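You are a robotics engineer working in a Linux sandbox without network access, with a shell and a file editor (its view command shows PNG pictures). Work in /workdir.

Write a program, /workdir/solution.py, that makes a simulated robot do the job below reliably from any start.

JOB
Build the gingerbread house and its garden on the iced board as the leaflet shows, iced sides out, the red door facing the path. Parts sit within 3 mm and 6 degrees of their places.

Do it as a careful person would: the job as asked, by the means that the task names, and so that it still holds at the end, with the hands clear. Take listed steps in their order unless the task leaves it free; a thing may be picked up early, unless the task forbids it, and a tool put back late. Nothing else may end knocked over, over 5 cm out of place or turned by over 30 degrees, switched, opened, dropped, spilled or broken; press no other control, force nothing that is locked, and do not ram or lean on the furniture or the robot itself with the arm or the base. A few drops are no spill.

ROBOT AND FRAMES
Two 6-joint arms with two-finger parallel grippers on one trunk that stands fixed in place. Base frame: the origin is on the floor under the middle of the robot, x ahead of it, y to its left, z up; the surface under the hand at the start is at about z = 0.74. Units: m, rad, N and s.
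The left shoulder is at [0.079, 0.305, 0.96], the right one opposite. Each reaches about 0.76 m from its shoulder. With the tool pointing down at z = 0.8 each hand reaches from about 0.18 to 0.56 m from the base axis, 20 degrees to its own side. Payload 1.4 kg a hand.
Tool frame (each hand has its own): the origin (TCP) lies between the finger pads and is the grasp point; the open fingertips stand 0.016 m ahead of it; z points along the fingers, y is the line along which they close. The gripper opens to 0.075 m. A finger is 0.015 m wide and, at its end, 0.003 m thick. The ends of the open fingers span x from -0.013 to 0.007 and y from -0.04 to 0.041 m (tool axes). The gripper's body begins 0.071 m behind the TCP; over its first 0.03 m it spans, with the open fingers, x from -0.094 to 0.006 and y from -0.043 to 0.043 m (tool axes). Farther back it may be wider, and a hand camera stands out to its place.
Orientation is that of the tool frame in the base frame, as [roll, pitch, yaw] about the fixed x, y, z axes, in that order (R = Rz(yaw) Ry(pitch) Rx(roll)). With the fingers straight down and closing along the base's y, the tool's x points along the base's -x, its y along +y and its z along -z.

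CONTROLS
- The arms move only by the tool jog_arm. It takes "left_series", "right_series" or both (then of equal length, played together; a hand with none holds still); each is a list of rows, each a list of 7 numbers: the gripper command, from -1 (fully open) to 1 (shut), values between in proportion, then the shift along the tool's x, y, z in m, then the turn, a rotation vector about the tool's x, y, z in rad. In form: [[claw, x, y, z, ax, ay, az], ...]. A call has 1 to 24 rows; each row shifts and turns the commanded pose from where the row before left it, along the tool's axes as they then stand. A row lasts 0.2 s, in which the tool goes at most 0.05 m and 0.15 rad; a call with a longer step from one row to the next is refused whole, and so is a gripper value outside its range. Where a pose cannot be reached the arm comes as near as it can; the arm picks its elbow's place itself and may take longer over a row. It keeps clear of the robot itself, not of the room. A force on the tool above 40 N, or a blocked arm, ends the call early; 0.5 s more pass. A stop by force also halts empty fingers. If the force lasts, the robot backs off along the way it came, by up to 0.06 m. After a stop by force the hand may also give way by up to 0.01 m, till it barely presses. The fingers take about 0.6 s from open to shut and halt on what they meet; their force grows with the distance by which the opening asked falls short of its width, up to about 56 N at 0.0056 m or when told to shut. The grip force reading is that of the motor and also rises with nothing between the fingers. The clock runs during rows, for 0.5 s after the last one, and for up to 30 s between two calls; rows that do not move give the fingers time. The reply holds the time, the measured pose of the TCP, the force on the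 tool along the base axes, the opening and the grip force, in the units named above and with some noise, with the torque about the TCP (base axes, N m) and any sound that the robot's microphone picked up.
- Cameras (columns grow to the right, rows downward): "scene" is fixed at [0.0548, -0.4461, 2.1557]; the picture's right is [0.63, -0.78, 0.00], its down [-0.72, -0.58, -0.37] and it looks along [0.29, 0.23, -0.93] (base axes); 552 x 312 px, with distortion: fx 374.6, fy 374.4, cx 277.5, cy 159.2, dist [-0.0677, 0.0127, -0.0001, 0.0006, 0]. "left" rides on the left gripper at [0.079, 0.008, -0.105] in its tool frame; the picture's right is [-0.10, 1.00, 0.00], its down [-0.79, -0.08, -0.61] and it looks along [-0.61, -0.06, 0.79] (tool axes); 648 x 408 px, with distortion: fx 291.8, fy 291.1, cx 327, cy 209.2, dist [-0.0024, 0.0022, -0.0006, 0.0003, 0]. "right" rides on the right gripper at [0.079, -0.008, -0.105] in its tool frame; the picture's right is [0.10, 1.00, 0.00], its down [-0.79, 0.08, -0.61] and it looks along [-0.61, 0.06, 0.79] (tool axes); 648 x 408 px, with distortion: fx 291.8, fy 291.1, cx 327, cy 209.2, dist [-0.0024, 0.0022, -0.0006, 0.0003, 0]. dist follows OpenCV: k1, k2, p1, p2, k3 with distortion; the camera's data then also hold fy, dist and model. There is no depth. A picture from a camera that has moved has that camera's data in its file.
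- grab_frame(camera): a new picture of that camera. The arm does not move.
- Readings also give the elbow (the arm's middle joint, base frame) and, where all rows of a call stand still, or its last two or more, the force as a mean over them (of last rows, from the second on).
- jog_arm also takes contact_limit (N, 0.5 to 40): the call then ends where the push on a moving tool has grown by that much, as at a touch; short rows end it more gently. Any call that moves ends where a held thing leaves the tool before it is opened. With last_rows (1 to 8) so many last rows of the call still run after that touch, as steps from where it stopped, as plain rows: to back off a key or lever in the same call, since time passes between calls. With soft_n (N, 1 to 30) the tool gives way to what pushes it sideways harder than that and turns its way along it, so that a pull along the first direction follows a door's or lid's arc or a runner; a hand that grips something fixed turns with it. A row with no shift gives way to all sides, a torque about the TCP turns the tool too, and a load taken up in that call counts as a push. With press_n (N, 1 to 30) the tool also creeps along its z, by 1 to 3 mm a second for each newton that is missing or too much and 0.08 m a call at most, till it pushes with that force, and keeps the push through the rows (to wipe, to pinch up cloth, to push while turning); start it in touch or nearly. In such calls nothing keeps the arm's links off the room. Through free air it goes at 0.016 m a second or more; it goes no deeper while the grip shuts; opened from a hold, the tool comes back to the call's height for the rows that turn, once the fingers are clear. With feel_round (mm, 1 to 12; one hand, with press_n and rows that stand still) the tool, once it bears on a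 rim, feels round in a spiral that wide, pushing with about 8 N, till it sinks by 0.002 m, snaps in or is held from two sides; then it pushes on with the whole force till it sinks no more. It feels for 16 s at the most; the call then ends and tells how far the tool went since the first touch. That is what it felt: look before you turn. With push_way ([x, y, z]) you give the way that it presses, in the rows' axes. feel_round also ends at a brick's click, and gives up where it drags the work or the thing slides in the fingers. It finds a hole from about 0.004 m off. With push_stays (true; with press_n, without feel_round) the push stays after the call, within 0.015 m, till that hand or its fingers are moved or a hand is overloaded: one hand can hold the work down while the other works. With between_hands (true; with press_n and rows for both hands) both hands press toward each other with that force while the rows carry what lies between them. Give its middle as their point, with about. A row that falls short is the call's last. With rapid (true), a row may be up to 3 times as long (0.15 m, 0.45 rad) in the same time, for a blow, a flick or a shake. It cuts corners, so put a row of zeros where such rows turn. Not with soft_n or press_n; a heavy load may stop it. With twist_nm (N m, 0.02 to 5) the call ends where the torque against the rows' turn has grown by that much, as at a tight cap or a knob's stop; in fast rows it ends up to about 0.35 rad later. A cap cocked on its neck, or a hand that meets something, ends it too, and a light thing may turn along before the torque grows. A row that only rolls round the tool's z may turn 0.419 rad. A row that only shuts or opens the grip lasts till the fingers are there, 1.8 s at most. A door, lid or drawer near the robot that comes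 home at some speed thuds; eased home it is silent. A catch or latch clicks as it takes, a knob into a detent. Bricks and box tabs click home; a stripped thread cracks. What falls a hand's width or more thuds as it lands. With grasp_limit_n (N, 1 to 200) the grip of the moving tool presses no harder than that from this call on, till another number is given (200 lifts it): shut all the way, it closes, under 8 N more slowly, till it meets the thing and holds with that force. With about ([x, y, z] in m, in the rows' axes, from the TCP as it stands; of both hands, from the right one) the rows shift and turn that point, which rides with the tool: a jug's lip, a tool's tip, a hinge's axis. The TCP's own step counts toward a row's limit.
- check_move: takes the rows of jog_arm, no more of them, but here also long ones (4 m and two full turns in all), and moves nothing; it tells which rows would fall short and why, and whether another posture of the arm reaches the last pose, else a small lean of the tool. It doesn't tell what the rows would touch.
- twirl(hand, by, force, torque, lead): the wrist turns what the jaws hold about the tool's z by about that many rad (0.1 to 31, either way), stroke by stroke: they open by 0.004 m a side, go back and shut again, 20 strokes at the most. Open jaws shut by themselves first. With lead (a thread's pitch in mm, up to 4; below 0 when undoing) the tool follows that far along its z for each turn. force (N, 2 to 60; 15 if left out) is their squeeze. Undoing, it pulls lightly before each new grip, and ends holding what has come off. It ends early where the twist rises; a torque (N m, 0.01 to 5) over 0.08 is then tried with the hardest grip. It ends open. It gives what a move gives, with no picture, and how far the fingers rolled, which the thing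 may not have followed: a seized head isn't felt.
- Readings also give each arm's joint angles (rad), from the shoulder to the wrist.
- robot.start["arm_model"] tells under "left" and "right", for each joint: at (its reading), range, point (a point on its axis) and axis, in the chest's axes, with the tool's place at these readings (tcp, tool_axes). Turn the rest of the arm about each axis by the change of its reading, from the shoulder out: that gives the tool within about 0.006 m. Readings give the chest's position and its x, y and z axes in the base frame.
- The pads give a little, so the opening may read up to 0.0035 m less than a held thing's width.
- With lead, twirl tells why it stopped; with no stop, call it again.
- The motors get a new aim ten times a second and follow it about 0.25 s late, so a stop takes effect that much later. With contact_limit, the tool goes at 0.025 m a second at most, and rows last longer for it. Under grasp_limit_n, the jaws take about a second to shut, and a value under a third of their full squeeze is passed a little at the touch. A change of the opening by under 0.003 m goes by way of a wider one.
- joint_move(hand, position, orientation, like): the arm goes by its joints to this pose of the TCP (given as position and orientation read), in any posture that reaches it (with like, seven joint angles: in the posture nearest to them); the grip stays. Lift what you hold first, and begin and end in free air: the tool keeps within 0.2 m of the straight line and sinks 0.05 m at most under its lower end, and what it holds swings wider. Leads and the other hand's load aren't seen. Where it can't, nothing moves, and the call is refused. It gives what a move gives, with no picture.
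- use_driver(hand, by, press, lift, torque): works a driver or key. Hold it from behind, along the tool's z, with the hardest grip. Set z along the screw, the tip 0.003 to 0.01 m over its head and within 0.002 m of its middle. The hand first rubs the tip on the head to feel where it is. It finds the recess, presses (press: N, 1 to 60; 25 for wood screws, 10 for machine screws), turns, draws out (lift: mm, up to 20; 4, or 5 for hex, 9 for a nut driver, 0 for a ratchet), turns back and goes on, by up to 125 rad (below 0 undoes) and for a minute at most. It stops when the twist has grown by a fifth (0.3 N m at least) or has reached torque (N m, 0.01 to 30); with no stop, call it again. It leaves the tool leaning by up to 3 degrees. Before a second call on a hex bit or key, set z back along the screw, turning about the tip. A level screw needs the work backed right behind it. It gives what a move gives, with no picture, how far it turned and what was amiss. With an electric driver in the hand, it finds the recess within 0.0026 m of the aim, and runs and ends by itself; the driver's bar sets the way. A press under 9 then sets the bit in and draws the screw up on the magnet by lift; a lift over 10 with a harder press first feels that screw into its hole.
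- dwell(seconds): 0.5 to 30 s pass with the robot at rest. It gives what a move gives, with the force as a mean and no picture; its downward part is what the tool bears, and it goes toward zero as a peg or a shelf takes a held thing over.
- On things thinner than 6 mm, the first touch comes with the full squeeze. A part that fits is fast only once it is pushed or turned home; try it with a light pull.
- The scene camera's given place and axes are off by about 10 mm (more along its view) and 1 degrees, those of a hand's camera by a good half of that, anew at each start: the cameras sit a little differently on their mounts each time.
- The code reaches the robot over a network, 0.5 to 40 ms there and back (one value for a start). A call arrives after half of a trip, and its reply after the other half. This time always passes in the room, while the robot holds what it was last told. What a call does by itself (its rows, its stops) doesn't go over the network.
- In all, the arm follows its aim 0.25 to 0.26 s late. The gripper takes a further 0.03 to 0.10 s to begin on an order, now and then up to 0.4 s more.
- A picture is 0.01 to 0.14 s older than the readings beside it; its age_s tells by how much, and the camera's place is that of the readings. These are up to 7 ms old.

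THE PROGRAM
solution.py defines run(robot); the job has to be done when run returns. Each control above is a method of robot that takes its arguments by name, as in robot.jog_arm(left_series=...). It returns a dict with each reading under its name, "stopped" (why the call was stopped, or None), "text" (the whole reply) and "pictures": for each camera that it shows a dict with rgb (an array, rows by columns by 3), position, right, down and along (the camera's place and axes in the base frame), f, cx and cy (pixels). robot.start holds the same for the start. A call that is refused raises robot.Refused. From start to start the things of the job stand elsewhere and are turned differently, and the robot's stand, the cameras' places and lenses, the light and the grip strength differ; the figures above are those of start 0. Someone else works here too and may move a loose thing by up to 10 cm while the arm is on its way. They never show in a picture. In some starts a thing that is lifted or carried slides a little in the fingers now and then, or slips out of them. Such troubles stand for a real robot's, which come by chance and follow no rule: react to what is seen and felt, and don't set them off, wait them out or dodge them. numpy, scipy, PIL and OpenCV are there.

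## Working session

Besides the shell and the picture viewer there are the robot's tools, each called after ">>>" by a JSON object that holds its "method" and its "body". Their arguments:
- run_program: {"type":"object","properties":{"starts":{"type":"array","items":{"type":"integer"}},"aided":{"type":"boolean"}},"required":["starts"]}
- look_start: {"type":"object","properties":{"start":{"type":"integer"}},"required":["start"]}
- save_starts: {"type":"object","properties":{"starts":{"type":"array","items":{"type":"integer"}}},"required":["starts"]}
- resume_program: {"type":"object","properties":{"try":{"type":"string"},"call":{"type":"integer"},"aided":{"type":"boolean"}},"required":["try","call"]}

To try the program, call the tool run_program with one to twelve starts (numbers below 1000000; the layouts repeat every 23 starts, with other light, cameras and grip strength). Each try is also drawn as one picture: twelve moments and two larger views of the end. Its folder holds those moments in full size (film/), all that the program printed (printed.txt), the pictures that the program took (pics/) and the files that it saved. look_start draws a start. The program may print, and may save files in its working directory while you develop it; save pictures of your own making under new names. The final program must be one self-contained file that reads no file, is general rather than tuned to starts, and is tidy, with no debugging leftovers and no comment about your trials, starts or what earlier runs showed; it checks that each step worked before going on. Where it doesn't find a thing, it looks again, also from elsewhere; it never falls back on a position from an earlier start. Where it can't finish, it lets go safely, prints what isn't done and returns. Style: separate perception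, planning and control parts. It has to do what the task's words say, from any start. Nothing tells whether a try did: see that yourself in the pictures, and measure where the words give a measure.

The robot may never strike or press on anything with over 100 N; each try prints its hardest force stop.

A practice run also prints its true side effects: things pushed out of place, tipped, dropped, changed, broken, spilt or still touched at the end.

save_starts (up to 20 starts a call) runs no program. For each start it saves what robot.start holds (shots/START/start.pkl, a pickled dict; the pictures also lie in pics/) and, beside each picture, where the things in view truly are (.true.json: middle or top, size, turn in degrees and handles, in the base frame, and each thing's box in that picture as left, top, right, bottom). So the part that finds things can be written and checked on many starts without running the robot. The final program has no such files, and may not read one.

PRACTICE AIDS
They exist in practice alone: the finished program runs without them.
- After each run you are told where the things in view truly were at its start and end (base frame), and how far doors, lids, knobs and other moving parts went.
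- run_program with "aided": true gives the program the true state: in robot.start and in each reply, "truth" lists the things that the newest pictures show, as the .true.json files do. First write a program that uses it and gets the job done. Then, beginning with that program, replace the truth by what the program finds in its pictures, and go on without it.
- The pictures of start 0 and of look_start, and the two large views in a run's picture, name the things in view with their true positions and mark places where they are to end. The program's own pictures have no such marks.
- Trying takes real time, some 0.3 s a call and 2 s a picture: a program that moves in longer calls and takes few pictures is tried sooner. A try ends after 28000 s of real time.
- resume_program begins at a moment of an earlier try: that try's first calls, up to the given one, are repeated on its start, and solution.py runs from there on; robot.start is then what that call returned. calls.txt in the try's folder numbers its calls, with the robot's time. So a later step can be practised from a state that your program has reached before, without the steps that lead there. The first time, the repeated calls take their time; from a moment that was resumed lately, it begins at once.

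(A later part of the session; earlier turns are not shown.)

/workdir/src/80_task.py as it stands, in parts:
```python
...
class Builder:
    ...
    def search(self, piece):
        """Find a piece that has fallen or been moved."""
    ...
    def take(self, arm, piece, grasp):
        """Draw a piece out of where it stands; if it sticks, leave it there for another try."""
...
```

>>> {"method": "run_program", "body": {"starts": [139,143,146,2,3,4,6,7,11,12,14,22], "aided": false}}

```text
start 139: the program ran to its end; ended at 501 s after 282 calls; force stops 0; side effects: none; picture: runs/062_start139/film.png
truly, at the start (base frame, m): gingerbread door gable middle [0.607, 0.392, 0.806], turned -76.0 degrees; gingerbread window gable middle [0.642, 0.254, 0.806], turned -76.0 degrees; gingerbread side wall middle [0.502, 0.365, 0.775], turned -76.0 degrees; gingerbread side wall middle [0.537, 0.228, 0.775], turned -76.0 degrees; gingerbread roof panel middle [0.554, 0.379, 0.79], turned -76.0 degrees; gingerbread roof panel middle [0.59, 0.241, 0.79], turned -76.0 degrees; peppermint stick middle [0.582, -0.381, 0.771], turned 4.0 degrees; tall gingerbread tree middle [0.527, -0.306, 0.791], turned -86.0 degrees; small gingerbread tree middle [0.532, -0.38, 0.781], turned -86.0 degrees; gingerbread fence middle [0.473, -0.308, 0.769], turned -86.0 degrees; gingerbread fence middle [0.478, -0.385, 0.769], turned -86.0 degrees; candy cane middle [0.482, -0.45, 0.784], turned -86.0 degrees; candy cane middle [0.537, -0.457, 0.784], turned -86.0 degrees; iced house board middle [0.505, -0.05, 0.753], turned -90.0 degrees; garden piece rack middle [0.53, -0.384, 0.755], turned -86.0 degrees; wall panel rack middle [0.572, 0.31, 0.749], turned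 -76.0 degrees
truly, at the end (base frame, m): gingerbread door gable middle [0.5, -0.049, 0.815], turned -90.0 degrees; gingerbread window gable middle [0.58, -0.049, 0.815], turned 90.0 degrees; gingerbread side wall middle [0.541, -0.007, 0.795], turned 180.0 degrees; gingerbread side wall middle [0.464, 0.215, 0.775], turned -83.0 degrees; gingerbread roof panel middle [0.503, 0.362, 0.79], turned -83.0 degrees; gingerbread roof panel middle [0.52, 0.223, 0.79], turned -83.0 degrees; peppermint stick middle [0.582, -0.381, 0.771], turned 4.0 degrees; tall gingerbread tree middle [0.527, -0.306, 0.791], turned -86.0 degrees; small gingerbread tree middle [0.532, -0.38, 0.781], turned -86.0 degrees; gingerbread fence middle [0.473, -0.308, 0.769], turned -86.0 degrees; gingerbread fence middle [0.478, -0.385, 0.769], turned -86.0 degrees; candy cane middle [0.482, -0.45, 0.784], turned -86.0 degrees; candy cane middle [0.537, -0.457, 0.784], turned -86.0 degrees

start 143: the program ran to its end; ended at 303 s after 165 calls; force stops 0; side effects: none; picture: runs/062_start143/film.png
truly, at the start (base frame, m): gingerbread door gable middle [0.537, 0.451, 0.806], turned -62.0 degrees; gingerbread window gable middle [0.603, 0.325, 0.806], turned -62.0 degrees; gingerbread side wall middle [0.442, 0.401, 0.775], turned -62.0 degrees; gingerbread side wall middle [0.508, 0.275, 0.775], turned -62.0 degrees; gingerbread roof panel middle [0.49, 0.426, 0.79], turned -62.0 degrees; gingerbread roof panel middle [0.556, 0.3, 0.79], turned -62.0 degrees; peppermint stick middle [0.601, -0.332, 0.771], turned -11.0 degrees; tall gingerbread tree middle [0.568, -0.246, 0.791], turned -101.0 degrees; small gingerbread tree middle [0.553, -0.318, 0.781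], turned -101.0 degrees; gingerbread fence middle [0.515, -0.233, 0.769], turned -101.0 degrees; gingerbread fence middle [0.5, -0.31, 0.769], turned -101.0 degrees; candy cane middle [0.487, -0.373, 0.784], turned -101.0 degrees; candy cane middle [0.538, -0.394, 0.784], turned -101.0 degrees; wall panel rack middle [0.523, 0.363, 0.749], turned -62.0 degrees; garden piece rack middle [0.55, -0.322, 0.755], turned -101.0 degrees
truly, at the end (base frame, m): gingerbread door gable middle [0.5, 0.0, 0.815], turned -89.0 degrees; gingerbread window gable middle [0.58, 0.0, 0.815], turned 91.0 degrees; gingerbread side wall middle [0.539, 0.042, 0.795], turned 180.0 degrees; gingerbread side wall middle [0.508, 0.275, 0.775], turned -62.0 degrees; gingerbread roof panel middle [0.49, 0.426, 0.79], turned -62.0 degrees; gingerbread roof panel middle [0.556, 0.3, 0.79], turned -62.0 degrees; peppermint stick middle [0.601, -0.332, 0.771], turned -11.0 degrees; tall gingerbread tree middle [0.568, -0.246, 0.791], turned -101.0 degrees; small gingerbread tree middle [0.553, -0.318, 0.781], turned -101.0 degrees; gingerbread fence middle [0.515, -0.233, 0.769], turned -101.0 degrees; gingerbread fence middle [0.5, -0.31, 0.769], turned -101.0 degrees; candy cane middle [0.487, -0.373, 0.784], turned -101.0 degrees; candy cane middle [0.538, -0.394, 0.784], turned -101.0 degrees

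start 146: the program ran to its end; ended at 273 s after 114 calls; force stops 0; side effects: gb back broken; picture: runs/062_start146/film.png
truly, at the start (base frame, m): gingerbread door gable middle [0.497, 0.427, 0.806], turned -85.0 degrees; gingerbread window gable middle [0.51, 0.286, 0.806], turned -85.0 degrees; gingerbread side wall middle [0.389, 0.417, 0.775], turned -85.0 degrees; gingerbread side wall middle [0.402, 0.276, 0.775], turned -85.0 degrees; gingerbread roof panel middle [0.443, 0.422, 0.79], turned -85.0 degrees; gingerbread roof panel middle [0.456, 0.281, 0.79], turned -85.0 degrees; peppermint stick middle [0.476, -0.328, 0.771], turned 4.0 degrees; tall gingerbread tree middle [0.421, -0.254, 0.791], turned -86.0 degrees; small gingerbread tree middle [0.426, -0.327, 0.781], turned -86.0 degrees; gingerbread fence middle [0.367, -0.255, 0.769], turned -86.0 degrees; gingerbread fence middle [0.372, -0.333, 0.769], turned -86.0 degrees; candy cane middle [0.377, -0.398, 0.784], turned -86.0 degrees; candy cane middle [0.432, -0.404, 0.784], turned -86.0 degrees; garden piece rack middle [0.424, -0.332, 0.755], turned -86.0 degrees; wall panel rack middle [0.45, 0.351, 0.749], turned -85.0 degrees; iced house board middle [0.505, 0.0, 0.753], turned -90.0 degrees
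truly, at the end (base frame, m): gingerbread door gable middle [0.497, 0.427, 0.806], turned -85.0 degrees; gingerbread window gable middle [-7.798, 0.847, -59.999], turned -86.0 degrees; gingerbread side wall middle [0.443, 0.191, 0.773], turned -78.0 degrees; gingerbread side wall middle [0.4, 0.275, 0.775], turned -85.0 degrees; gingerbread roof panel middle [0.443, 0.422, 0.79], turned -85.0 degrees; gingerbread roof panel middle [0.46, 0.281, 0.79], turned -85.0 degrees; peppermint stick middle [0.476, -0.328, 0.771], turned 4.0 degrees; tall gingerbread tree middle [0.421, -0.254, 0.791], turned -86.0 degrees; small gingerbread tree middle [0.426, -0.327, 0.781], turned -86.0 degrees; gingerbread fence middle [0.367, -0.255, 0.769], turned -86.0 degrees; gingerbread fence middle [0.372, -0.333, 0.769], turned -86.0 degrees; candy cane middle [0.377, -0.398, 0.784], turned -86.0 degrees; candy cane middle [0.432, -0.404, 0.784], turned -86.0 degrees; wall panel rack middle [0.45, 0.351, 0.749], turned -85.0 degrees; iced house board middle [0.505, 0.0, 0.753], turned -90.0 degrees

start 2: the program ran to its end; ended at 483 s after 240 calls; force stops 0; side effects: none; picture: runs/062_start2/film.png
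truly, at the start (base frame, m): gingerbread door gable middle [0.514, 0.335, 0.806], turned -79.0 degrees; gingerbread window gable middle [0.542, 0.195, 0.806], turned -79.0 degrees; gingerbread side wall middle [0.408, 0.313, 0.775], turned -79.0 degrees; gingerbread side wall middle [0.436, 0.174, 0.775], turned -79.0 degrees; gingerbread roof panel middle [0.461, 0.324, 0.79], turned -79.0 degrees; gingerbread roof panel middle [0.489, 0.185, 0.79], turned -79.0 degrees; peppermint stick middle [0.53, -0.442, 0.771], turned -8.0 degrees; tall gingerbread tree middle [0.49, -0.358, 0.791], turned -98.0 degrees; small gingerbread tree middle [0.481, -0.432, 0.781], turned -98.0 degrees; gingerbread fence middle [0.437, -0.349, 0.769], turned -98.0 degrees; gingerbread fence middle [0.427, -0.427, 0.769], turned -98.0 degrees; candy cane middle [0.418, -0.491, 0.784], turned -98.0 degrees; candy cane middle [0.47, -0.508, 0.784], turned -98.0 degrees; wall panel rack middle [0.475, 0.254, 0.749], turned -79.0 degrees; garden piece rack middle [0.478, -0.435, 0.755], turned -98.0 degrees
truly, at the end (base frame, m): gingerbread door gable middle [0.515, 0.335, 0.806], turned -79.0 degrees; gingerbread window gable middle [0.543, 0.196, 0.806], turned -79.0 degrees; gingerbread side wall middle [0.409, 0.315, 0.775], turned -79.0 degrees; gingerbread side wall middle [0.437, 0.174, 0.775], turned -79.0 degrees; gingerbread roof panel middle [0.462, 0.324, 0.79], turned -79.0 degrees; gingerbread roof panel middle [0.49, 0.185, 0.79], turned -79.0 degrees; peppermint stick middle [0.53, -0.442, 0.771], turned -8.0 degrees; tall gingerbread tree middle [0.49, -0.358, 0.791], turned -98.0 degrees; small gingerbread tree middle [0.481, -0.432, 0.781], turned -98.0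 degrees; gingerbread fence middle [0.437, -0.349, 0.769], turned -98.0 degrees; gingerbread fence middle [0.427, -0.427, 0.769], turned -98.0 degrees; candy cane middle [0.418, -0.491, 0.784], turned -98.0 degrees; candy cane middle [0.47, -0.508, 0.784], turned -98.0 degrees; wall panel rack middle [0.476, 0.255, 0.749], turned -79.0 degrees; iced house board middle [0.505, -0.1, 0.753], turned -90.0 degrees

start 3: the program ran to its end; ended at 630 s after 211 calls; force stops 0; side effects: none; picture: runs/062_start3/film.png
truly, at the start (base frame, m): gingerbread door gable middle [0.532, 0.384, 0.806], turned -108.0 degrees; gingerbread window gable middle [0.487, 0.25, 0.806], turned -108.0 degrees; gingerbread side wall middle [0.43, 0.419, 0.775], turned -108.0 degrees; gingerbread side wall middle [0.385, 0.284, 0.775], turned -108.0 degrees; gingerbread roof panel middle [0.481, 0.401, 0.79], turned -108.0 degrees; gingerbread roof panel middle [0.436, 0.267, 0.79], turned -108.0 degrees; peppermint stick middle [0.619, -0.291, 0.771], turned 17.0 degrees; tall gingerbread tree middle [0.548, -0.232, 0.791], turned -73.0 degrees; small gingerbread tree middle [0.57, -0.302, 0.781], turned -73.0 degrees; gingerbread fence middle [0.496, -0.246, 0.769], turned -73.0 degrees; gingerbread fence middle [0.519, -0.32, 0.769], turned -73.0 degrees; candy cane middle [0.538, -0.382, 0.784], turned -73.0 degrees; candy cane middle [0.593, -0.376, 0.784], turned -73.0 degrees; wall panel rack middle [0.459, 0.334, 0.749], turned -108.0 degrees; garden piece rack middle [0.569, -0.307, 0.755], turned -73.0 degrees
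truly, at the end (base frame, m): gingerbread door gable middle [0.532, 0.384, 0.806], turned -108.0 degrees; gingerbread window gable middle [0.487, 0.25, 0.806], turned -108.0 degrees; gingerbread side wall middle [0.43, 0.418, 0.775], turned -109.0 degrees; gingerbread side wall middle [0.363, 0.169, 0.778], turned -98.0 degrees; gingerbread roof panel middle [0.481, 0.401, 0.79], turned -108.0 degrees; gingerbread roof panel middle [0.436, 0.267, 0.79], turned -108.0 degrees; peppermint stick middle [0.742, -0.241, 0.745], turned 2.0 degrees; tall gingerbread tree middle [0.502, -0.237, 0.791], turned -71.0 degrees; small gingerbread tree middle [0.526, -0.306, 0.781], turned -71.0 degrees; gingerbread fence middle [0.45, -0.252, 0.769], turned -71.0 degrees; gingerbread fence middle [0.475, -0.326, 0.769], turned -71.0 degrees; candy cane middle [0.497, -0.387, 0.784], turned -71.0 degrees; candy cane middle [0.551, -0.379, 0.784], turned -71.0 degrees; wall panel rack middle [0.459, 0.334, 0.749], turned -108.0 degrees; iced house board middle [0.555, 0.0, 0.753], turned -90.0 degrees

start 4: the program ran to its end; ended at 238 s after 114 calls; force stops 0; side effects: none; picture: runs/062_start4/film.png
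truly, at the start (base frame, m): gingerbread door gable middle [0.609, 0.23, 0.806], turned -96.0 degrees; gingerbread window gable middle [0.594, 0.089, 0.806], turned -96.0 degrees; gingerbread side wall middle [0.502, 0.242, 0.775], turned -96.0 degrees; gingerbread side wall middle [0.486, 0.1, 0.775], turned -96.0 degrees; gingerbread roof panel middle [0.556, 0.236, 0.79], turned -96.0 degrees; gingerbread roof panel middle [0.54, 0.094, 0.79], turned -96.0 degrees; peppermint stick middle [0.418, -0.443, 0.771], turned 21.0 degrees; tall gingerbread tree middle [0.343, -0.388, 0.791], turned -69.0 degrees; small gingerbread tree middle [0.37, -0.457, 0.781], turned -69.0 degrees; gingerbread fence middle [0.292, -0.406, 0.769], turned -69.0 degrees; gingerbread fence middle [0.321, -0.479, 0.769], turned -69.0 degrees; candy cane middle [0.344, -0.539, 0.784], turned -69.0 degrees; candy cane middle [0.398, -0.529, 0.784], turned -69.0 degrees; garden piece rack middle [0.37, -0.462, 0.755], turned -69.0 degrees; iced house board middle [0.505, -0.15, 0.753], turned -90.0 degrees; wall panel rack middle [0.548, 0.165, 0.749], turned -96.0 degrees
truly, at the end (base frame, m): gingerbread door gable middle [0.609, 0.23, 0.806], turned -96.0 degrees; gingerbread window gable middle [0.594, 0.089, 0.806], turned -96.0 degrees; gingerbread side wall middle [0.433, 0.017, 0.782], turned -94.0 degrees; gingerbread side wall middle [0.486, 0.099, 0.775], turned -96.0 degrees; gingerbread roof panel middle [0.556, 0.236, 0.79], turned -96.0 degrees; gingerbread roof panel middle [0.54, 0.094, 0.79], turned -96.0 degrees; peppermint stick middle [0.418, -0.443, 0.771], turned 21.0 degrees; candy cane middle [0.344, -0.539, 0.784], turned -69.0 degrees; iced house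 board middle [0.505, -0.15, 0.753], turned -90.0 degrees; wall panel rack middle [0.548, 0.165, 0.749], turned -96.0 degrees; garden piece rack middle [0.37, -0.462, 0.755], turned -69.0 degrees
KeyError: 'junk'

start 6: the program ran to its end; ended at 748 s after 343 calls; force stops 0; side effects: none; picture: runs/062_start6/film.png
truly, at the start (base frame, m): gingerbread door gable middle [0.592, 0.418, 0.806], turned -70.0 degrees; gingerbread window gable middle [0.641, 0.285, 0.806], turned -70.0 degrees; gingerbread side wall middle [0.491, 0.381, 0.775], turned -70.0 degrees; gingerbread side wall middle [0.54, 0.248, 0.775], turned -70.0 degrees; gingerbread roof panel middle [0.542, 0.4, 0.79], turned -70.0 degrees; gingerbread roof panel middle [0.591, 0.267, 0.79], turned -70.0 degrees; peppermint stick middle [0.548, -0.343, 0.771], turned -26.0 degrees; tall gingerbread tree middle [0.537, -0.251, 0.791], turned -116.0 degrees; small gingerbread tree middle [0.504, -0.318, 0.781], turned -116.0 degrees; gingerbread fence middle [0.489, -0.226, 0.769], turned -116.0 degrees; gingerbread fence middle [0.455, -0.296, 0.769], turned -116.0 degrees; candy cane middle [0.427, -0.355, 0.784], turned -116.0 degrees; candy cane middle [0.471, -0.387, 0.784], turned -116.0 degrees; iced house board middle [0.505, 0.0, 0.753], turned -90.0 degrees; garden piece rack middle [0.501, -0.321, 0.755], turned -116.0 degrees; wall panel rack middle [0.566, 0.333, 0.749], turned -70.0 degrees
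truly, at the end (base frame, m): gingerbread door gable middle [0.552, 0.401, 0.764], turned -83.0 degrees; gingerbread window gable middle [0.572, 0.262, 0.806], turned -80.0 degrees; gingerbread side wall middle [0.44, 0.382, 0.775], turned -80.0 degrees; gingerbread side wall middle [0.465, 0.242, 0.775], turned -79.0 degrees; gingerbread roof panel middle [0.489, 0.389, 0.79], turned -80.0 degrees; gingerbread roof panel middle [0.514, 0.251, 0.79], turned -80.0 degrees; peppermint stick middle [0.548, -0.343, 0.771], turned -26.0 degrees; tall gingerbread tree middle [0.537, -0.251, 0.791], turned -116.0 degrees; small gingerbread tree middle [0.504, -0.318, 0.781], turned -116.0 degrees; gingerbread fence middle [0.489, -0.226, 0.769], turned -116.0 degrees; gingerbread fence middle [0.455, -0.296, 0.769], turned -116.0 degrees; candy cane middle [0.427, -0.355, 0.784], turned -116.0 degrees; candy cane middle [0.471, -0.387, 0.784], turned -116.0 degrees; wall panel rack middle [0.506, 0.321, 0.749], turned -80.0 degrees
KeyError: 'junk'

start 7: the program ran to its end; ended at 687 s after 271 calls; force stops 0; side effects: none; picture: runs/062_start7/film.png
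truly, at the start (base frame, m): gingerbread door gable middle [0.632, 0.411, 0.806], turned -116.0 degrees; gingerbread window gable middle [0.57, 0.283, 0.806], turned -116.0 degrees; gingerbread side wall middle [0.535, 0.458, 0.775], turned -116.0 degrees; gingerbread side wall middle [0.473, 0.331, 0.775], turned -116.0 degrees; gingerbread roof panel middle [0.584, 0.435, 0.79], turned -116.0 degrees; gingerbread roof panel middle [0.522, 0.307, 0.79], turned -116.0 degrees; peppermint stick middle [0.498, -0.231, 0.771], turned 24.0 degrees; tall gingerbread tree middle [0.421, -0.179, 0.791], turned -66.0 degrees; small gingerbread tree middle [0.451, -0.247, 0.781], turned -66.0 degrees; gingerbread fence middle [0.371, -0.199, 0.769], turned -66.0 degrees; gingerbread fence middle [0.402, -0.271, 0.769], turned -66.0 degrees; candy cane middle [0.428, -0.33, 0.784], turned -66.0 degrees; candy cane middle [0.481, -0.318, 0.784], turned -66.0 degrees; garden piece rack middle [0.45, -0.252, 0.755], turned -66.0 degrees; wall panel rack middle [0.553, 0.371, 0.749], turned -116.0 degrees
truly, at the end (base frame, m): gingerbread door gable middle [0.632, 0.411, 0.806], turned -116.0 degrees; gingerbread window gable middle [0.57, 0.283, 0.806], turned -116.0 degrees; gingerbread side wall middle [0.423, 0.137, 0.769], turned -91.0 degrees; gingerbread side wall middle [0.473, 0.33, 0.775], turned -116.0 degrees; gingerbread roof panel middle [0.584, 0.435, 0.79], turned -116.0 degrees; gingerbread roof panel middle [0.522, 0.307, 0.79], turned -116.0 degrees; peppermint stick middle [0.727, -0.132, 0.746], turned -164.0 degrees; tall gingerbread tree middle [0.42, -0.18, 0.791], turned -66.0 degrees; small gingerbread tree middle [0.449, -0.248, 0.781],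 turned -66.0 degrees; gingerbread fence middle [0.369, -0.2, 0.769], turned -66.0 degrees; gingerbread fence middle [0.401, -0.271, 0.769], turned -66.0 degrees; candy cane middle [0.426, -0.331, 0.784], turned -67.0 degrees; candy cane middle [0.48, -0.318, 0.784], turned -67.0 degrees; iced house board middle [0.555, 0.05, 0.753], turned -90.0 degrees; wall panel rack middle [0.553, 0.371, 0.749], turned -116.0 degrees; garden piece rack middle [0.449, -0.252, 0.755], turned -66.0 degrees

start 11: the program ran to its end; ended at 586 s after 187 calls; force stops 0; side effects: none; picture: runs/062_start11/film.png
truly, at the start (base frame, m): gingerbread door gable middle [0.551, 0.471, 0.806], turned -89.0 degrees; gingerbread window gable middle [0.553, 0.329, 0.806], turned -89.0 degrees; gingerbread side wall middle [0.443, 0.47, 0.775], turned -89.0 degrees; gingerbread side wall middle [0.445, 0.328, 0.775], turned -89.0 degrees; gingerbread roof panel middle [0.497, 0.47, 0.79], turned -89.0 degrees; gingerbread roof panel middle [0.499, 0.328, 0.79], turned -89.0 degrees; peppermint stick middle [0.545, -0.267, 0.771], turned 9.0 degrees; tall gingerbread tree middle [0.483, -0.198, 0.791], turned -81.0 degrees; small gingerbread tree middle [0.495, -0.271, 0.781], turned -81.0 degrees; gingerbread fence middle [0.429, -0.205, 0.769], turned -81.0 degrees; gingerbread fence middle [0.442, -0.282, 0.769], turned -81.0 degrees; candy cane middle [0.453, -0.346, 0.784], turned -81.0 degrees; candy cane middle [0.508, -0.347, 0.784], turned -81.0 degrees; garden piece rack middle [0.494, -0.275, 0.755], turned -81.0 degrees; wall panel rack middle [0.498, 0.399, 0.749], turned -89.0 degrees
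truly, at the end (base frame, m): gingerbread door gable middle [0.551, 0.471, 0.806], turned -89.0 degrees; gingerbread window gable middle [0.553, 0.329, 0.806], turned -89.0 degrees; gingerbread side wall middle [0.443, 0.47, 0.775], turned -89.0 degrees; gingerbread side wall middle [0.4, 0.215, 0.784], turned -89.0 degrees; gingerbread roof panel middle [0.497, 0.47, 0.79], turned -89.0 degrees; gingerbread roof panel middle [0.499, 0.328, 0.79], turned -89.0 degrees; peppermint stick middle [0.687, -0.24, 0.746], turned 179.0 degrees; tall gingerbread tree middle [0.483, -0.198, 0.791], turned -81.0 degrees; small gingerbread tree middle [0.495, -0.271, 0.781], turned -81.0 degrees; gingerbread fence middle [0.429, -0.205, 0.769], turned -81.0 degrees; gingerbread fence middle [0.442, -0.282, 0.769], turned -81.0 degrees; candy cane middle [0.453, -0.346, 0.784], turned -81.0 degrees; candy cane middle [0.508, -0.347, 0.784], turned -81.0 degrees; iced house board middle [0.505, 0.05, 0.753], turned -90.0 degrees; wall panel rack middle [0.498, 0.399, 0.749], turned -89.0 degrees; garden piece rack middle [0.494, -0.275, 0.755], turned -81.0 degrees

start 12: the program ran to its end; ended at 635 s after 220 calls; force stops 0; side effects: none; picture: runs/062_start12/film.png
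truly, at the start (base frame, m): gingerbread door gable middle [0.408, 0.36, 0.806], turned -74.0 degrees; gingerbread window gable middle [0.446, 0.224, 0.806], turned -74.0 degrees; gingerbread side wall middle [0.304, 0.331, 0.775], turned -74.0 degrees; gingerbread side wall middle [0.342, 0.194, 0.775], turned -74.0 degrees; gingerbread roof panel middle [0.356, 0.346, 0.79], turned -74.0 degrees; gingerbread roof panel middle [0.394, 0.209, 0.79], turned -74.0 degrees; peppermint stick middle [0.613, -0.374, 0.771], turned -5.0 degrees; tall gingerbread tree middle [0.569, -0.292, 0.791], turned -95.0 degrees; small gingerbread tree middle [0.563, -0.366, 0.781], turned -95.0 degrees; gingerbread fence middle [0.516, -0.286, 0.769], turned -95.0 degrees; gingerbread fence middle [0.509, -0.364, 0.769], turned -95.0 degrees; candy cane middle [0.504, -0.428, 0.784], turned -95.0 degrees; candy cane middle [0.557, -0.443, 0.784], turned -95.0 degrees; wall panel rack middle [0.375, 0.277, 0.749], turned -74.0 degrees; garden piece rack middle [0.561, -0.37, 0.755], turned -95.0 degrees
truly, at the end (base frame, m): gingerbread door gable middle [0.408, 0.36, 0.806], turned -74.0 degrees; gingerbread window gable middle [0.446, 0.224, 0.806], turned -74.0 degrees; gingerbread side wall middle [0.319, 0.252, 0.786], turned -91.0 degrees; gingerbread side wall middle [0.345, 0.194, 0.775], turned -74.0 degrees; gingerbread roof panel middle [0.356, 0.346, 0.79], turned -74.0 degrees; gingerbread roof panel middle [0.394, 0.209, 0.79], turned -74.0 degrees; peppermint stick middle [0.664, -0.379, 0.746], turned -178.0 degrees; tall gingerbread tree middle [0.504, -0.289, 0.791], turned -94.0 degrees; small gingerbread tree middle [0.499, -0.361, 0.781], turned -95.0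 degrees; gingerbread fence middle [0.451, -0.281, 0.769], turned -94.0 degrees; gingerbread fence middle [0.444, -0.358, 0.769], turned -95.0 degrees; candy cane middle [0.44, -0.423, 0.784], turned -94.0 degrees; candy cane middle [0.492, -0.438, 0.784], turned -95.0 degrees; wall panel rack middle [0.375, 0.277, 0.749], turned -74.0 degrees; iced house board middle [0.505, -0.05, 0.753], turned -90.0 degrees; garden piece rack middle [0.496, -0.365, 0.755], turned -95.0 degrees

start 14: the program ran to its end; ended at 596 s after 205 calls; force stops 0; side effects: gb wall broken; picture: runs/062_start14/film.png
truly, at the start (base frame, m): gingerbread door gable middle [0.461, 0.336, 0.806], turned -97.0 degrees; gingerbread window gable middle [0.445, 0.195, 0.806], turned -97.0 degrees; gingerbread side wall middle [0.354, 0.348, 0.775], turned -97.0 degrees; gingerbread side wall middle [0.337, 0.207, 0.775], turned -97.0 degrees; gingerbread roof panel middle [0.407, 0.342, 0.79], turned -97.0 degrees; gingerbread roof panel middle [0.391, 0.201, 0.79], turned -97.0 degrees; peppermint stick middle [0.427, -0.332, 0.771], turned -4.0 degrees; tall gingerbread tree middle [0.383, -0.251, 0.791], turned -94.0 degrees; small gingerbread tree middle [0.378, -0.325, 0.781], turned -94.0 degrees; gingerbread fence middle [0.329, -0.245, 0.769], turned -94.0 degrees; gingerbread fence middle [0.324, -0.323, 0.769], turned -94.0 degrees; candy cane middle [0.319, -0.388, 0.784], turned -94.0 degrees; candy cane middle [0.372, -0.401, 0.784], turned -94.0 degrees; wall panel rack middle [0.399, 0.272, 0.749], turned -97.0 degrees; garden piece rack middle [0.376, -0.329, 0.755], turned -94.0 degrees
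truly, at the end (base frame, m): gingerbread door gable middle [0.489, 0.329, 0.806], turned -100.0 degrees; gingerbread window gable middle [0.464, 0.19, 0.806], turned -100.0 degrees; gingerbread side wall middle [0.374, 0.168, 0.761], turned -100.0 degrees; gingerbread side wall middle [-7.779, 4.803, -60.0], turned -96.0 degrees; gingerbread roof panel middle [0.435, 0.338, 0.79], turned -100.0 degrees; gingerbread roof panel middle [0.416, 0.199, 0.79], turned -100.0 degrees; peppermint stick middle [0.647, -0.347, 0.746], turned -177.0 degrees; tall gingerbread tree middle [0.383, -0.251, 0.791], turned -94.0 degrees; small gingerbread tree middle [0.378, -0.325, 0.781], turned -94.0 degrees; gingerbread fence middle [0.329, -0.245, 0.769], turned -94.0 degrees; gingerbread fence middle [0.324, -0.323, 0.769], turned -94.0 degrees; candy cane middle [0.319, -0.388, 0.784], turned -94.0 degrees; candy cane middle [0.372, -0.401, 0.784], turned -94.0 degrees; wall panel rack middle [0.424, 0.269, 0.749], turned -100.0 degrees; iced house board middle [0.505, -0.05, 0.753], turned -90.0 degrees; garden piece rack middle [0.376, -0.329, 0.755], turned -94.0 degrees

start 22: the program ran to its end; ended at 254 s after 115 calls; force stops 0; side effects: none; picture: runs/062_start22/film.png
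truly, at the start (base frame, m): gingerbread door gable middle [0.453, 0.333, 0.806], turned -78.0 degrees; gingerbread window gable middle [0.483, 0.194, 0.806], turned -78.0 degrees; gingerbread side wall middle [0.348, 0.31, 0.775], turned -78.0 degrees; gingerbread side wall middle [0.378, 0.171, 0.775], turned -78.0 degrees; gingerbread roof panel middle [0.401, 0.322, 0.79], turned -78.0 degrees; gingerbread roof panel middle [0.431, 0.183, 0.79], turned -78.0 degrees; peppermint stick middle [0.581, -0.426, 0.771], turned -24.0 degrees; tall gingerbread tree middle [0.568, -0.334, 0.791], turned -114.0 degrees; small gingerbread tree middle [0.537, -0.402, 0.781], turned -114.0 degrees; gingerbread fence middle [0.519, -0.31, 0.769], turned -114.0 degrees; gingerbread fence middle [0.487, -0.382, 0.769], turned -114.0 degrees; candy cane middle [0.46, -0.441, 0.784], turned -114.0 degrees; candy cane middle [0.506, -0.472, 0.784], turned -114.0 degrees; wall panel rack middle [0.416, 0.252, 0.749], turned -78.0 degrees; garden piece rack middle [0.534, -0.405, 0.755], turned -114.0 degrees
truly, at the end (base frame, m): gingerbread door gable middle [0.453, 0.333, 0.806], turned -78.0 degrees; gingerbread window gable middle [0.571, 0.207, 0.743], turned -82.0 degrees; gingerbread side wall middle [0.348, 0.31, 0.775], turned -78.0 degrees; gingerbread side wall middle [0.378, 0.171, 0.775], turned -78.0 degrees; gingerbread roof panel middle [0.401, 0.322, 0.79], turned -78.0 degrees; gingerbread roof panel middle [0.431, 0.183, 0.79], turned -78.0 degrees; peppermint stick middle [0.581, -0.426, 0.771], turned -24.0 degrees; tall gingerbread tree middle [0.568, -0.334, 0.791], turned -114.0 degrees; small gingerbread tree middle [0.537, -0.402, 0.781], turned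 -114.0 degrees; gingerbread fence middle [0.519, -0.31, 0.769], turned -114.0 degrees; gingerbread fence middle [0.487, -0.382, 0.769], turned -114.0 degrees; candy cane middle [0.46, -0.441, 0.784], turned -114.0 degrees; candy cane middle [0.506, -0.472, 0.784], turned -114.0 degrees; wall panel rack middle [0.416, 0.252, 0.749], turned -78.0 degrees
KeyError: 'junk'
```

```bash
cd /workdir; for s in 139 143 146 2 3 4 6 7 11 12 14 22; do echo "=== $s"; grep -E "DROP|FOUND|RESULT|SETUP|Trying|shove|drag|!!|pinch|cap|end;|take " runs/062_start$s/notes.txt | sed -E 's/ \(?[sp][0-9]+\([^)]*\)(F[0-9]+)?//g' | cut -c1-150 | head -24; done
```

```text
=== 139
 > 10 shove panel rack [ -0. -70.   0.   0.  -0.  -0.]
 > take 10.5 l(w7 26,78 z+5+0-9 y+0-10+0 c1.0) r(w7 -21,14 z+3+0+10 y+0-10+0 c0.2) l(w7 25,54 z-9+0-5 y+0-10+0 c0.5)
 > take 2.4 l(w7 -30,36 z+5+0-9 y+0+10+0 c2.3)
 > take 4.7 l(w7 -4,51 z-5+0-9 y+0-10+0 c1.4)
== call 282 t=501 real=643 end; pictures 85
=== 143
 > take 10.4 l(w7 26,78 z+5+0-9 y+0-10+0 c1.0) r(w7 -21,14 z+3+0+10 y+0-10+0 c0.2) l(w7 25,54 z-9+0-5 y+0-10+0 c0.3)
 > take 0.5 l(w7 -27,47 z+7+0-7 y+0+10+0 c0.4)
 > take 3.6 l(w7 -4,51 z-5+0-9 y+0-10+0 c1.9)
== call 165 t=303 real=383 end; pictures 49
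=== 146
 > take 0.4 l(w7 8,44 z-5+0-9 y+0-10+0 c0.2)
  !! call 25 left hand out of reach, approached as far as the arm can: row 14 (row 14: joint 6 at its end (1 is at the shoulder); short by 0.02 m and 
SETUP FAILED the left arm cannot get there
 > take 5.5 l(w7 29,68 z-3+0-10 y+0+10+0 c0.7) r(w7 -34,51 z+9+0-5 y+0+10+0 c0.5)
DROP call 47 rack window gable from [0.53 0.29 0.83]
FOUND call 58 window gable at [0.54 0.28 0.8 ] ny 0.00 on None stray reach 0.4 gaps [5, 40, 40]
 > take 5.9 l(w7 27,61 z-3+0-10 y+0-10+0 c0.5) r(w7 -32,66 z+9+0-5 y+0-10+0 c1.0)
Trying again: the left hand does not get round the window gable.
FOUND call 82 window gable at [0.52 0.28 0.76] ny 1.00 on panel rack stray reach 1.7 gaps [1, 40, 40]
 > take 6.5 l(w50 -0,-9 z+0-10-3 y-10+0+0 c1.7) r(w7 -25,54 z+9+0-5 y+0+10+0 c0.4)
  !! call 95 heard: crash
   95 pinch left 50.0 -> 46.5 mm 0.0 N
Trying again: the left hand missed the window gable.
RESULT window gable rack CRASH calls 52 mishaps 2
 > take 1.1 r(w7 51,41 z-7+0-7 y+0-10+0 c1.0)
SETUP FAILED the right hand does not get round the wall
== call 114 t=273 real=440 end; pictures 28
=== 2
 > take 0.9 r(w7 45,45 z-7+0-7 y+0-10+0 c0.8)
DROP call 32 board wall from [ 0.38 -0.07  0.8 ]
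FOUND call 44 wall at [ 0.38 -0.07  0.77] ny 0.00 on board stray reach 0.7 gaps [40, 40, 3]
 > take 1.0 r(w7 8,44 z-5+0-9 y+0-10+0 c0.8)
RESULT wall board ok calls 28 mishaps 0
 > take 10.5 l(w7 -5,84 z+3+0-10 y+0-10+0 c0.6) r(w7 11,3 z+5+0+9 y+0-10+0 c0.3) l(w7 16,73 z-10+0-3 y+0-10+0 c0.8)
DROP call 139 rack window gable from [0.57 0.2  0.83]
FOUND call 152 window gable at [0.57 0.2  0.8 ] ny 0.01 on None stray reach 0.6 gaps [4, 40, 40]
 > take 10.5 l(w7 18,79 z+3+0-10 y+0-10+0 c0.7) r(w7 11,3 z+5+0+9 y+0-10+0 c0.3) l(w7 16,73 z-10+0-3 y+0-10+0 c0.8)
RESULT window gable rack ok calls 29 mishaps 0
 > take 5.2 l(w7 -32,44 z+5+0-9 y+0-10+0 c0.4) r(w7 43,39 z-9+0-5 y+0-10+0 c0.5)
DROP call 197 rack wall from [0.39 0.31 0.8 ]
FOUND call 210 wall at [0.38 0.31 0.77] ny 0.00 on panel rack stray reach 0.2 gaps [4, 40, 40]
 > take 5.2 l(w7 -45,45 z+7+0-7 y+0-10+0 c0.7) r(w7 16,44 z-5+0-9 y+0-10+0 c0.2)
RESULT wall rack ok calls 32 mishaps 0
== call 240 t=483 real=666 end; pictures 64
=== 3
 > take 0.6 l(w7 32,44 z-5+0-9 y+0-10+0 c0.4)
DROP call 27 rack wall from [0.41 0.43 0.8 ]
FOUND call 38 wall at [0.41 0.43 0.77] ny -0.00 on panel rack stray reach 0.2 gaps [1, 40, 40]
 > take 0.7 l(w7 32,44 z-5+0-9 y+0-10+0 c0.5)
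RESULT wall rack ok calls 27 mishaps 0
 > 60 shove garden rack [-18. -50.  -0.   0.   0.  -0.]
 > take 1.1 r(w11 0,12 z+5+2-8 y+0+10+3 c1.0)
DROP call 106 rack stick from [ 0.59 -0.29  0.79]
FOUND call 119 stick at [ 0.74 -0.24  0.75] ny 0.46 on None stray reach inf gaps [40, 40, 40]
Trying again: no way to bring the ridge to its place.
FOUND call 131 stick at [ 0.74 -0.24  0.75] ny -0.67 on None stray reach inf gaps [40, 40, 40]
Trying again: no way to bring the ridge to its place.
FOUND call 143 stick at [ 0.75 -0.24  0.75] ny 0.08 on None stray reach inf gaps [40, 40, 40]
Trying again: no way to bring the ridge to its place.
FOUND call 155 stick at [ 0.75 -0.24  0.75] ny 0.10 on None stray reach inf gaps [40, 40, 40]
Trying again: no way to bring the ridge to its place.
FOUND call 167 stick at [ 0.75 -0.24  0.74] ny 0.02 on None stray reach inf gaps [40, 40, 40]
Trying again: no way to bring the ridge to its place.
FOUND call 179 stick at [ 0.75 -0.24  0.75] ny 0.71 on None stray reach inf gaps [40, 40, 40]
Trying again: no way to bring the ridge to its place.
FOUND call 191 stick at [ 0.75 -0.24  0.74] ny 0.74 on None stray reach inf gaps [40, 40, 40]
Trying again: no way to bring the ridge to its place.
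RESULT stick rack FAILED calls 87 mishaps 7
 > take 0.6 l(w7 32,44 z-5+0-9 y+0-10+0 c0.4)
=== 4
 > take 0.6 r(w7 24,44 z-5+0-9 y+0-10+0 c0.5)
DROP call 30 rack wall from [0.46 0.1  0.79]
FOUND call 43 wall at [0.45 0.1  0.78] ny 0.04 on None stray reach 0.1 gaps [11, 40, 40]
 > take 0.4 r(w7 8,44 z-5+0-9 y+0-10+0 c0.3)
Trying again: the right hand does not see the wall.
FOUND call 62 wall at [0.46 0.1  0.77] ny -0.00 on panel rack stray reach 0.2 gaps [3, 40, 40]
 > take 0.9 r(w7 45,45 z-7+0-7 y+0-10+0 c0.8)
RESULT wall rack ok calls 53 mishaps 1
 > take 5.2 l(w7 -24,44 z+5+0-9 y+0-10+0 c0.4) r(w7 43,39 z-9+0-5 y+0-10+0 c0.5)
  !! call 111 left hand out of reach, approached as far as the arm can: row 17 (row 17: joint 6 at its end (1 is at the shoulder); short by 0.018 m an
SETUP FAILED the left arm cannot get there
== call 114 t=238 real=352 end; pictures 29
=== 6
 > take 0.9 l(w7 -16,45 z-5+0-9 y+0-10+0 c0.7)
DROP call 29 rack wall from [0.46 0.38 0.79]
FOUND call 41 wall at [0.45 0.37 0.76] ny -0.86 on panel rack stray reach inf gaps [4, 40, 40]
 > 41 shove panel rack [-24. -70.   0.   0.  -0.  -0.]
Trying again: no way to bring the left wall to its place.
FOUND call 86 wall at [0.4  0.38 0.76] ny -0.88 on panel rack stray reach inf gaps [3, 40, 40]
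Trying again: no way to bring the left wall to its place.
FOUND call 96 wall at [0.4  0.38 0.76] ny -0.93 on panel rack stray reach 6.2 gaps [1, 40, 40]
 > take 10.9 l(w11 -50,17 z+0+9+5 y-10+0+0 c6.2) r(w7 43,39 z-9+0-5 y+0-10+0 c0.5)
   109 pinch left 11.0 -> 10.9 mm 6.6 N
RESULT wall rack ok calls 105 mishaps 2
 > take 5.3 l(w7 -32,44 z+5+0-9 y+0+10+0 c0.4) r(w7 43,39 z-9+0-5 y+0-10+0 c0.5)
DROP call 187 board wall from [0.36 0.04 0.8 ]
FOUND call 198 wall at [0.33 0.04 0.74] ny 1.00 on None stray reach 7.0 gaps [40, 40, 18]
 > take 11.7 l(w11 -50,21 z+0-9-5 y-10+0+0 c7.0) r(w7 43,39 z-9+0-5 y+0-10+0 c0.5)
   209 pinch left 11.0 -> 11.4 mm 6.9 N
RESULT wall board ok calls 45 mishaps 0
 > take 0.8 l(w7 -34,33 z+3+0-10 y+0+10+0 c0.6)
DROP call 295 rack door gable from [0.56 0.41 0.83]
FOUND call 309 door gable at [0.54 0.41 0.76] ny 0.99 on panel rack stray reach 6.8 gaps [1, 40, 40]
 > 309 drag door gable [-16.   4. -25.  -0.   0.   0.]
Trying again: the left hand does not see the door gable.
FOUND call 326 door gable at [0.54 0.41 0.76] ny 0.99 on panel rack stray reach 6.6 gaps [1, 40, 40]
 > 326 drag door gable [-16.   4. -25.   0.  -0.  -0.]
=== 7
 > take 0.4 l(w7 16,44 z-5+0-9 y+0-10+0 c0.2)
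DROP call 29 rack wall from [0.45 0.34 0.8 ]
FOUND call 40 wall at [0.42 0.36 0.75] ny 1.00 on None stray reach 7.0 gaps [14, 40, 40]
 > 40 drag wall [-17.  -0.  25.   0.   0.  -0.]
   52 pinch left 11.0 -> 11.2 mm 7.0 N
FOUND call 66 wall at [0.4  0.38 0.74] ny 1.00 on None stray reach 6.6 gaps [38, 40, 40]
 > take 11.9 l(w11 50,4 z+0-10-3 y-10+0+0 c6.7) r(w7 50,43 z-9+0-5 y+0-10+0 c0.7)
   76 pinch left 11.0 -> 11.2 mm 7.2 N
RESULT wall rack ok calls 68 mishaps 0
 > take 0.9 r(w11 0,10 z+5+0-9 y+0+10+0 c0.8)
DROP call 162 rack stick from [ 0.53 -0.22  0.8 ]
FOUND call 175 stick at [ 0.73 -0.14  0.75] ny -0.55 on None stray reach inf gaps [40, 40, 23]
Trying again: no way to bring the ridge to its place.
FOUND call 188 stick at [ 0.73 -0.14  0.74] ny -0.55 on None stray reach inf gaps [40, 40, 26]
Trying again: no way to bring the ridge to its place.
FOUND call 201 stick at [ 0.73 -0.14  0.74] ny 0.65 on None stray reach inf gaps [40, 40, 28]
Trying again: no way to bring the ridge to its place.
FOUND call 214 stick at [ 0.73 -0.14  0.75] ny -0.77 on None stray reach inf gaps [40, 40, 19]
Trying again: no way to bring the ridge to its place.
FOUND call 227 stick at [ 0.73 -0.14  0.74] ny 0.84 on None stray reach inf gaps [40, 40, 27]
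Trying again: no way to bring the ridge to its place.
FOUND call 239 stick at [ 0.73 -0.14  0.74] ny -0.56 on None stray reach inf gaps [40, 40, 28]
Trying again: no way to bring the ridge to its place.
FOUND call 251 stick at [ 0.73 -0.14  0.74] ny -0.53 on None stray reach inf gaps [40, 40, 28]
=== 11
 > take 0.3 l(w7 8,44 z-5+0-9 y+0-10+0 c0.2)
DROP call 27 rack wall from [0.42 0.46 0.8 ]
FOUND call 38 wall at [0.42 0.47 0.77] ny -0.00 on panel rack stray reach 0.2 gaps [1, 40, 40]
 > take 0.4 l(w7 0,44 z-5+0-9 y+0-10+0 c0.2)
RESULT wall rack ok calls 29 mishaps 0
 > take 0.9 r(w11 4,10 z+3+0-10 y+0+10+0 c0.7)
DROP call 91 rack stick from [ 0.56 -0.27  0.79]
FOUND call 105 stick at [ 0.67 -0.24  0.75] ny -0.56 on None stray reach inf gaps [40, 40, 40]
Trying again: no way to bring the ridge to its place.
FOUND call 115 stick at [ 0.68 -0.25  0.75] ny 0.25 on None stray reach inf gaps [40, 40, 40]
Trying again: no way to bring the ridge to its place.
FOUND call 126 stick at [ 0.68 -0.25  0.75] ny 0.06 on None stray reach inf gaps [40, 40, 40]
Trying again: no way to bring the ridge to its place.
FOUND call 136 stick at [ 0.68 -0.25  0.75] ny -0.05 on None stray reach inf gaps [40, 40, 40]
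Trying again: no way to bring the ridge to its place.
FOUND call 146 stick at [ 0.68 -0.25  0.75] ny -0.18 on None stray reach inf gaps [40, 40, 40]
Trying again: no way to bring the ridge to its place.
FOUND call 156 stick at [ 0.68 -0.25  0.75] ny -0.36 on None stray reach inf gaps [40, 40, 40]
Trying again: no way to bring the ridge to its place.
FOUND call 167 stick at [ 0.68 -0.25  0.75] ny 0.22 on None stray reach inf gaps [40, 40, 40]
 > 167 drag stick [ -9. -28.   6.  -0.   0.   0.]
Trying again: no way to slide the stick.
RESULT stick rack FAILED calls 78 mishaps 7
 > take 0.3 l(w7 0,44 z-5+0-9 y+0-10+0 c0.2)
=== 12
 > take 0.6 r(w7 16,44 z-5+0-9 y+0-10+0 c0.4)
DROP call 30 rack wall from [0.31 0.19 0.79]
FOUND call 43 wall at [0.31 0.19 0.77] ny 0.00 on None stray reach 0.2 gaps [6, 40, 40]
 > take 0.5 r(w7 16,44 z-5+0-9 y+0-10+0 c0.3)
RESULT wall rack ok calls 31 mishaps 0
  !! call 61 left hand out of reach, approached as far as the arm can: row 20 (row 20: the arm would meet the robot's body; short by 0.011 m and 0.017
 > 77 shove garden rack [  0. -70.   0.  -0.  -0.  -0.]
 > take 1.1 r(w11 4,10 z+3+0-10 y+0+10+0 c1.0)
DROP call 121 rack stick from [ 0.58 -0.36  0.79]
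FOUND call 133 stick at [ 0.67 -0.37  0.74] ny 0.43 on None stray reach inf gaps [40, 40, 40]
Trying again: no way to bring the ridge to its place.
FOUND call 144 stick at [ 0.67 -0.37  0.74] ny 0.57 on None stray reach inf gaps [40, 40, 40]
Trying again: no way to bring the ridge to its place.
FOUND call 155 stick at [ 0.67 -0.37  0.74] ny 0.47 on None stray reach inf gaps [40, 40, 40]
Trying again: no way to bring the ridge to its place.
FOUND call 166 stick at [ 0.67 -0.37  0.74] ny 0.42 on None stray reach inf gaps [40, 40, 40]
Trying again: no way to bring the ridge to its place.
FOUND call 177 stick at [ 0.67 -0.37  0.74] ny 0.50 on None stray reach inf gaps [40, 40, 40]
 > 177 drag stick [ 9. 25. 14.  0. -0.  0.]
Trying again: no way to slide the stick.
FOUND call 188 stick at [ 0.67 -0.37  0.74] ny 0.49 on None stray reach inf gaps [40, 40, 40]
 > 188 drag stick [ 9. 25. 14. -0.  0.  0.]
Trying again: no way to slide the stick.
FOUND call 199 stick at [ 0.67 -0.37  0.74] ny 0.53 on None stray reach inf gaps [40, 40, 40]
=== 14
 > take 0.5 r(w7 16,44 z-5+0-9 y+0-10+0 c0.3)
DROP call 32 rack wall from [0.32 0.21 0.79]
FOUND call 45 wall at [0.28 0.21 0.75] ny 1.00 on None stray reach inf gaps [7, 40, 40]
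 > 45 shove panel rack [-0. 30.  0. -0.  0.  0.]
FOUND call 78 wall at [0.28 0.21 0.75] ny 1.00 on None stray reach 2.6 gaps [26, 40, 40]
 > take 7.4 l(w58 -27,29 z+3-10+0 y+0+0-10 c2.6) r(w7 43,39 z-9+0-5 y+0-10+0 c0.5)
  !! call 89 STOPPED stopped in row 2 (left hand): the held thing left the tool; the commanded pose is now the measured one
  !! call 89 heard: crash
   92 pinch left 58.0 -> 11.6 mm 0.0 N
Trying again: the left hand missed the wall.
RESULT wall rack CRASH calls 64 mishaps 1
 > take 0.9 r(w11 4,10 z+3+0-10 y+0+10+0 c0.7)
DROP call 115 rack stick from [ 0.46 -0.33  0.79]
FOUND call 127 stick at [ 0.65 -0.35  0.75] ny 0.94 on None stray reach inf gaps [40, 40, 40]
 > 127 drag stick [  8. -10.  27.  -0.   0.  -0.]
Trying again: no way to slide the stick.
FOUND call 137 stick at [ 0.65 -0.34  0.75] ny 0.42 on None stray reach inf gaps [40, 40, 40]
Trying again: no way to bring the ridge to its place.
FOUND call 147 stick at [ 0.65 -0.34  0.75] ny -0.75 on None stray reach inf gaps [40, 40, 40]
Trying again: no way to bring the ridge to its place.
FOUND call 157 stick at [ 0.65 -0.35  0.75] ny -0.86 on None stray reach inf gaps [40, 40, 40]
 > 157 drag stick [  9.  14. -25.  -0.  -0.   0.]
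Trying again: no way to slide the stick.
FOUND call 167 stick at [ 0.65 -0.34  0.75] ny 0.76 on None stray reach inf gaps [40, 40, 40]
=== 22
 > take 0.4 r(w7 8,44 z-5+0-9 y+0-10+0 c0.3)
DROP call 34 board wall from [ 0.36 -0.07  0.8 ]
FOUND call 46 wall at [ 0.36 -0.07  0.77] ny -0.00 on None stray reach 0.3 gaps [40, 40, 6]
 > take 0.5 r(w7 0,44 z-5+0-9 y+0-10+0 c0.3)
RESULT wall board ok calls 30 mishaps 0
  !! call 64 left hand out of reach, approached as far as the arm can: row 15 (row 15: the arm would meet the robot's body; short by 0.003 m and 0.0 r
 > take 6.2 l(w7 34,33 z-3+0-10 y+0+10+0 c1.2) r(w7 -19,67 z+9+0-5 y+0-10+0 c0.6)
DROP call 103 rack window gable from [0.52 0.19 0.83]
FOUND call 115 window gable at [0.56 0.21 0.75] ny -1.00 on None stray reach 14.7 gaps [4, 40, 40]
 > 115 shove panel rack [ 0. 30.  0. -0.  0. -0.]
    (self.drag if body is piece else self.shove)(body, goal)
  File "solution.py", line 2909, in shove
    world, (cost, arm, hold) = self.world, self.planner.shove(rack, goal)
  File "solution.py", line 2274, in shove
== call 115 t=254 real=391 end; pictures 30
```

```bash
cd /workdir; cat > tmp/p2.py <<'E'
import glob,re,collections
R=collections.defaultdict(list)
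for f in sorted(glob.glob('runs/05[5-9]*/notes.txt')+glob.glob('runs/06*/notes.txt')):
    L=open(f).read().split('\n');kind=None
    for i,l in enumerate(L):
        m=re.search(r'FOUND call \d+ (.*?) at',l)
        if m: kind=m.group(1)
        m=re.search(r'> take.*? [lr]\(w(\d+) (\S+)',l)
        if m and kind and kind not in('cane','stick') and int(m.group(1))>8:
            out='';pinched=False
            for x in L[i+1:i+30]:
                if 'pinch' in x and not pinched: pinched=True
                if 'crash' in x: out='CRASH@'+('pinch' if not pinched else 'later');break
                if 'Trying' in x: out=('slip' if 'slipped' in x else 'missed' if 'missed' in x else 'other:'+x.split('again: ')[1][:28]) if pinched or 'slipped' in x else 'nopinch';break
                if 'RESULT' in x or 'placed' in x or '> insert' in x or '> take' in x or 'DROP' in x: out='ok';break
            R[kind.split()[-1],int(m.group(1))].append(out+('(%s)'%f[5:16].replace('_start','/').strip('/n') if out not in('ok','nopinch') else ''))
for k in sorted(R): print(k,dict(collections.Counter(R[k])))
E
python3 tmp/p2.py; grep -n "take 4.7" -A2 runs/062_start139/notes.txt | cut -c1-200; python3 - <<'E'
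import re
t=open('/workdir/runs/062_start143/notes.txt').read()
print(re.findall(r'== call (\d+).*',t))
E
python3 dev/calls.py 062_start143 122 142 | cut -c1-110
```

```text
('fence', 36) {'CRASH@pinch(056/11)': 1, 'nopinch': 3, 'missed(056/11)': 3}
('fence', 60) {'ok': 6, 'nopinch': 1}
('gable', 11) {'ok': 5, 'nopinch': 8, 'missed(056/0)': 3, '(057/8)': 1}
('gable', 13) {'missed(056/4)': 4, '(057/0)': 1, 'nopinch': 1, 'ok': 1, 'slip(059/16)': 1, 'other:the window gable cannot be m(059/20)': 1}
('gable', 50) {'nopinch': 1, 'missed(056/6)': 6, 'ok': 1, 'CRASH@pinch(059/16)': 1, 'CRASH@pinch(062/14)': 1}
('roof', 17) {'ok': 4, 'nopinch': 1, 'CRASH@pinch(059/14)': 1}
('roof', 70) {'CRASH@pinch(057/11)': 1}
('tree', 11) {'ok': 4}
('tree', 40) {'ok': 1}
('wall', 11) {'CRASH@pinch(056/10)': 1, 'missed(056/10)': 1, 'CRASH@pinch(056/2)': 1, 'ok': 8}
('wall', 58) {'missed(056/10)': 4, 'missed(056/9)': 1, 'ok': 2, 'CRASH@pinch(062/14)': 1}
19: > take 4.7 l(w7 -4,51 z-5+0-9 y+0-10+0 c1.4)
20- > insert 2.0 
21- s170(-1.2 -2.1 26.2) > hand_over 12.2 r(w7 30,5 z-9+0+5 y+0-10+0 c0.3)
['87', '121', '157', '165']
122 l n24 at 468 193 844 by -37 139 1 lag 3 4 10 F 2 -1 0 w36.7/0.1
123 l n24 at 462 352 870 by -6 159 25 lag 0 5 9 F -2 -1 0 w36.7/0.1
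124 l n3 at 460 365 873 by -2 13 3 lag 1 5 9 F 2 -2 0 w36.7/0.1
125 l n2 at 460 364 872 by 0 -1 -1 lag 1 1 2 F 0 1 0 w0.0/39.0
126 l n2 at 460 364 872 by 0 0 0 lag 0 0 1 F 0 0 0 w21.0/0.1
127 pic l; 128 l n5 at 449 382 837 by -11 18 -35 lag -2 4 -4 F 0 0 0 w21.0/0.1
129 pic l; 130 l n6 at 438 400 800 by -11 18 -37 lag -3 5 -5 F 0 0 0 w21.0/0.1
131 pic l; 132 l n3 at 438 403 800 by 1 3 0 lag -2 4 -4 F 0 0 1 w21.0/0.0
133 l n3 at 437 401 796 by -1 -2 -4 lag 0 0 -2 F -2 1 1 w21.0/0.2
134 l n3 at 438 402 799 by 2 1 3 lag 5 0 9 F -1 0 0 w21.0/0.1
135 l n2 at 438 402 798 by 0 0 0 lag 1 0 1 F -1 1 -1 w6.9/3.9
136 l n4 at 438 403 803 by 0 1 4 lag 5 1 12 F 0 -1 -2 w6.9/4.3
137 l n4 at 439 402 810 by 1 -1 8 lag 4 1 11 F 0 0 -2 w6.9/4.2
138 l n3 at 440 402 816 by 2 0 6 lag -3 0 6 F 3 1 -1 w6.9/4.4
139 l n4 at 438 403 821 by -2 1 5 lag 4 1 12 F 0 0 -1 w6.9/4.4
140 r n23 at 276 -368 1127 by -115 -344 310 lag -4 1 3 F 0 0 -1 w74.9/0.1
141 l n24 at 544 100 922 by 105 -303 100 lag 3 -5 0 F -2 2 -1 w6.9/4.3
142 l n5 at 545 39 932 by 1 -61 11 lag 3 -6 0 F -4 2 -2 w6.9/4.7
```

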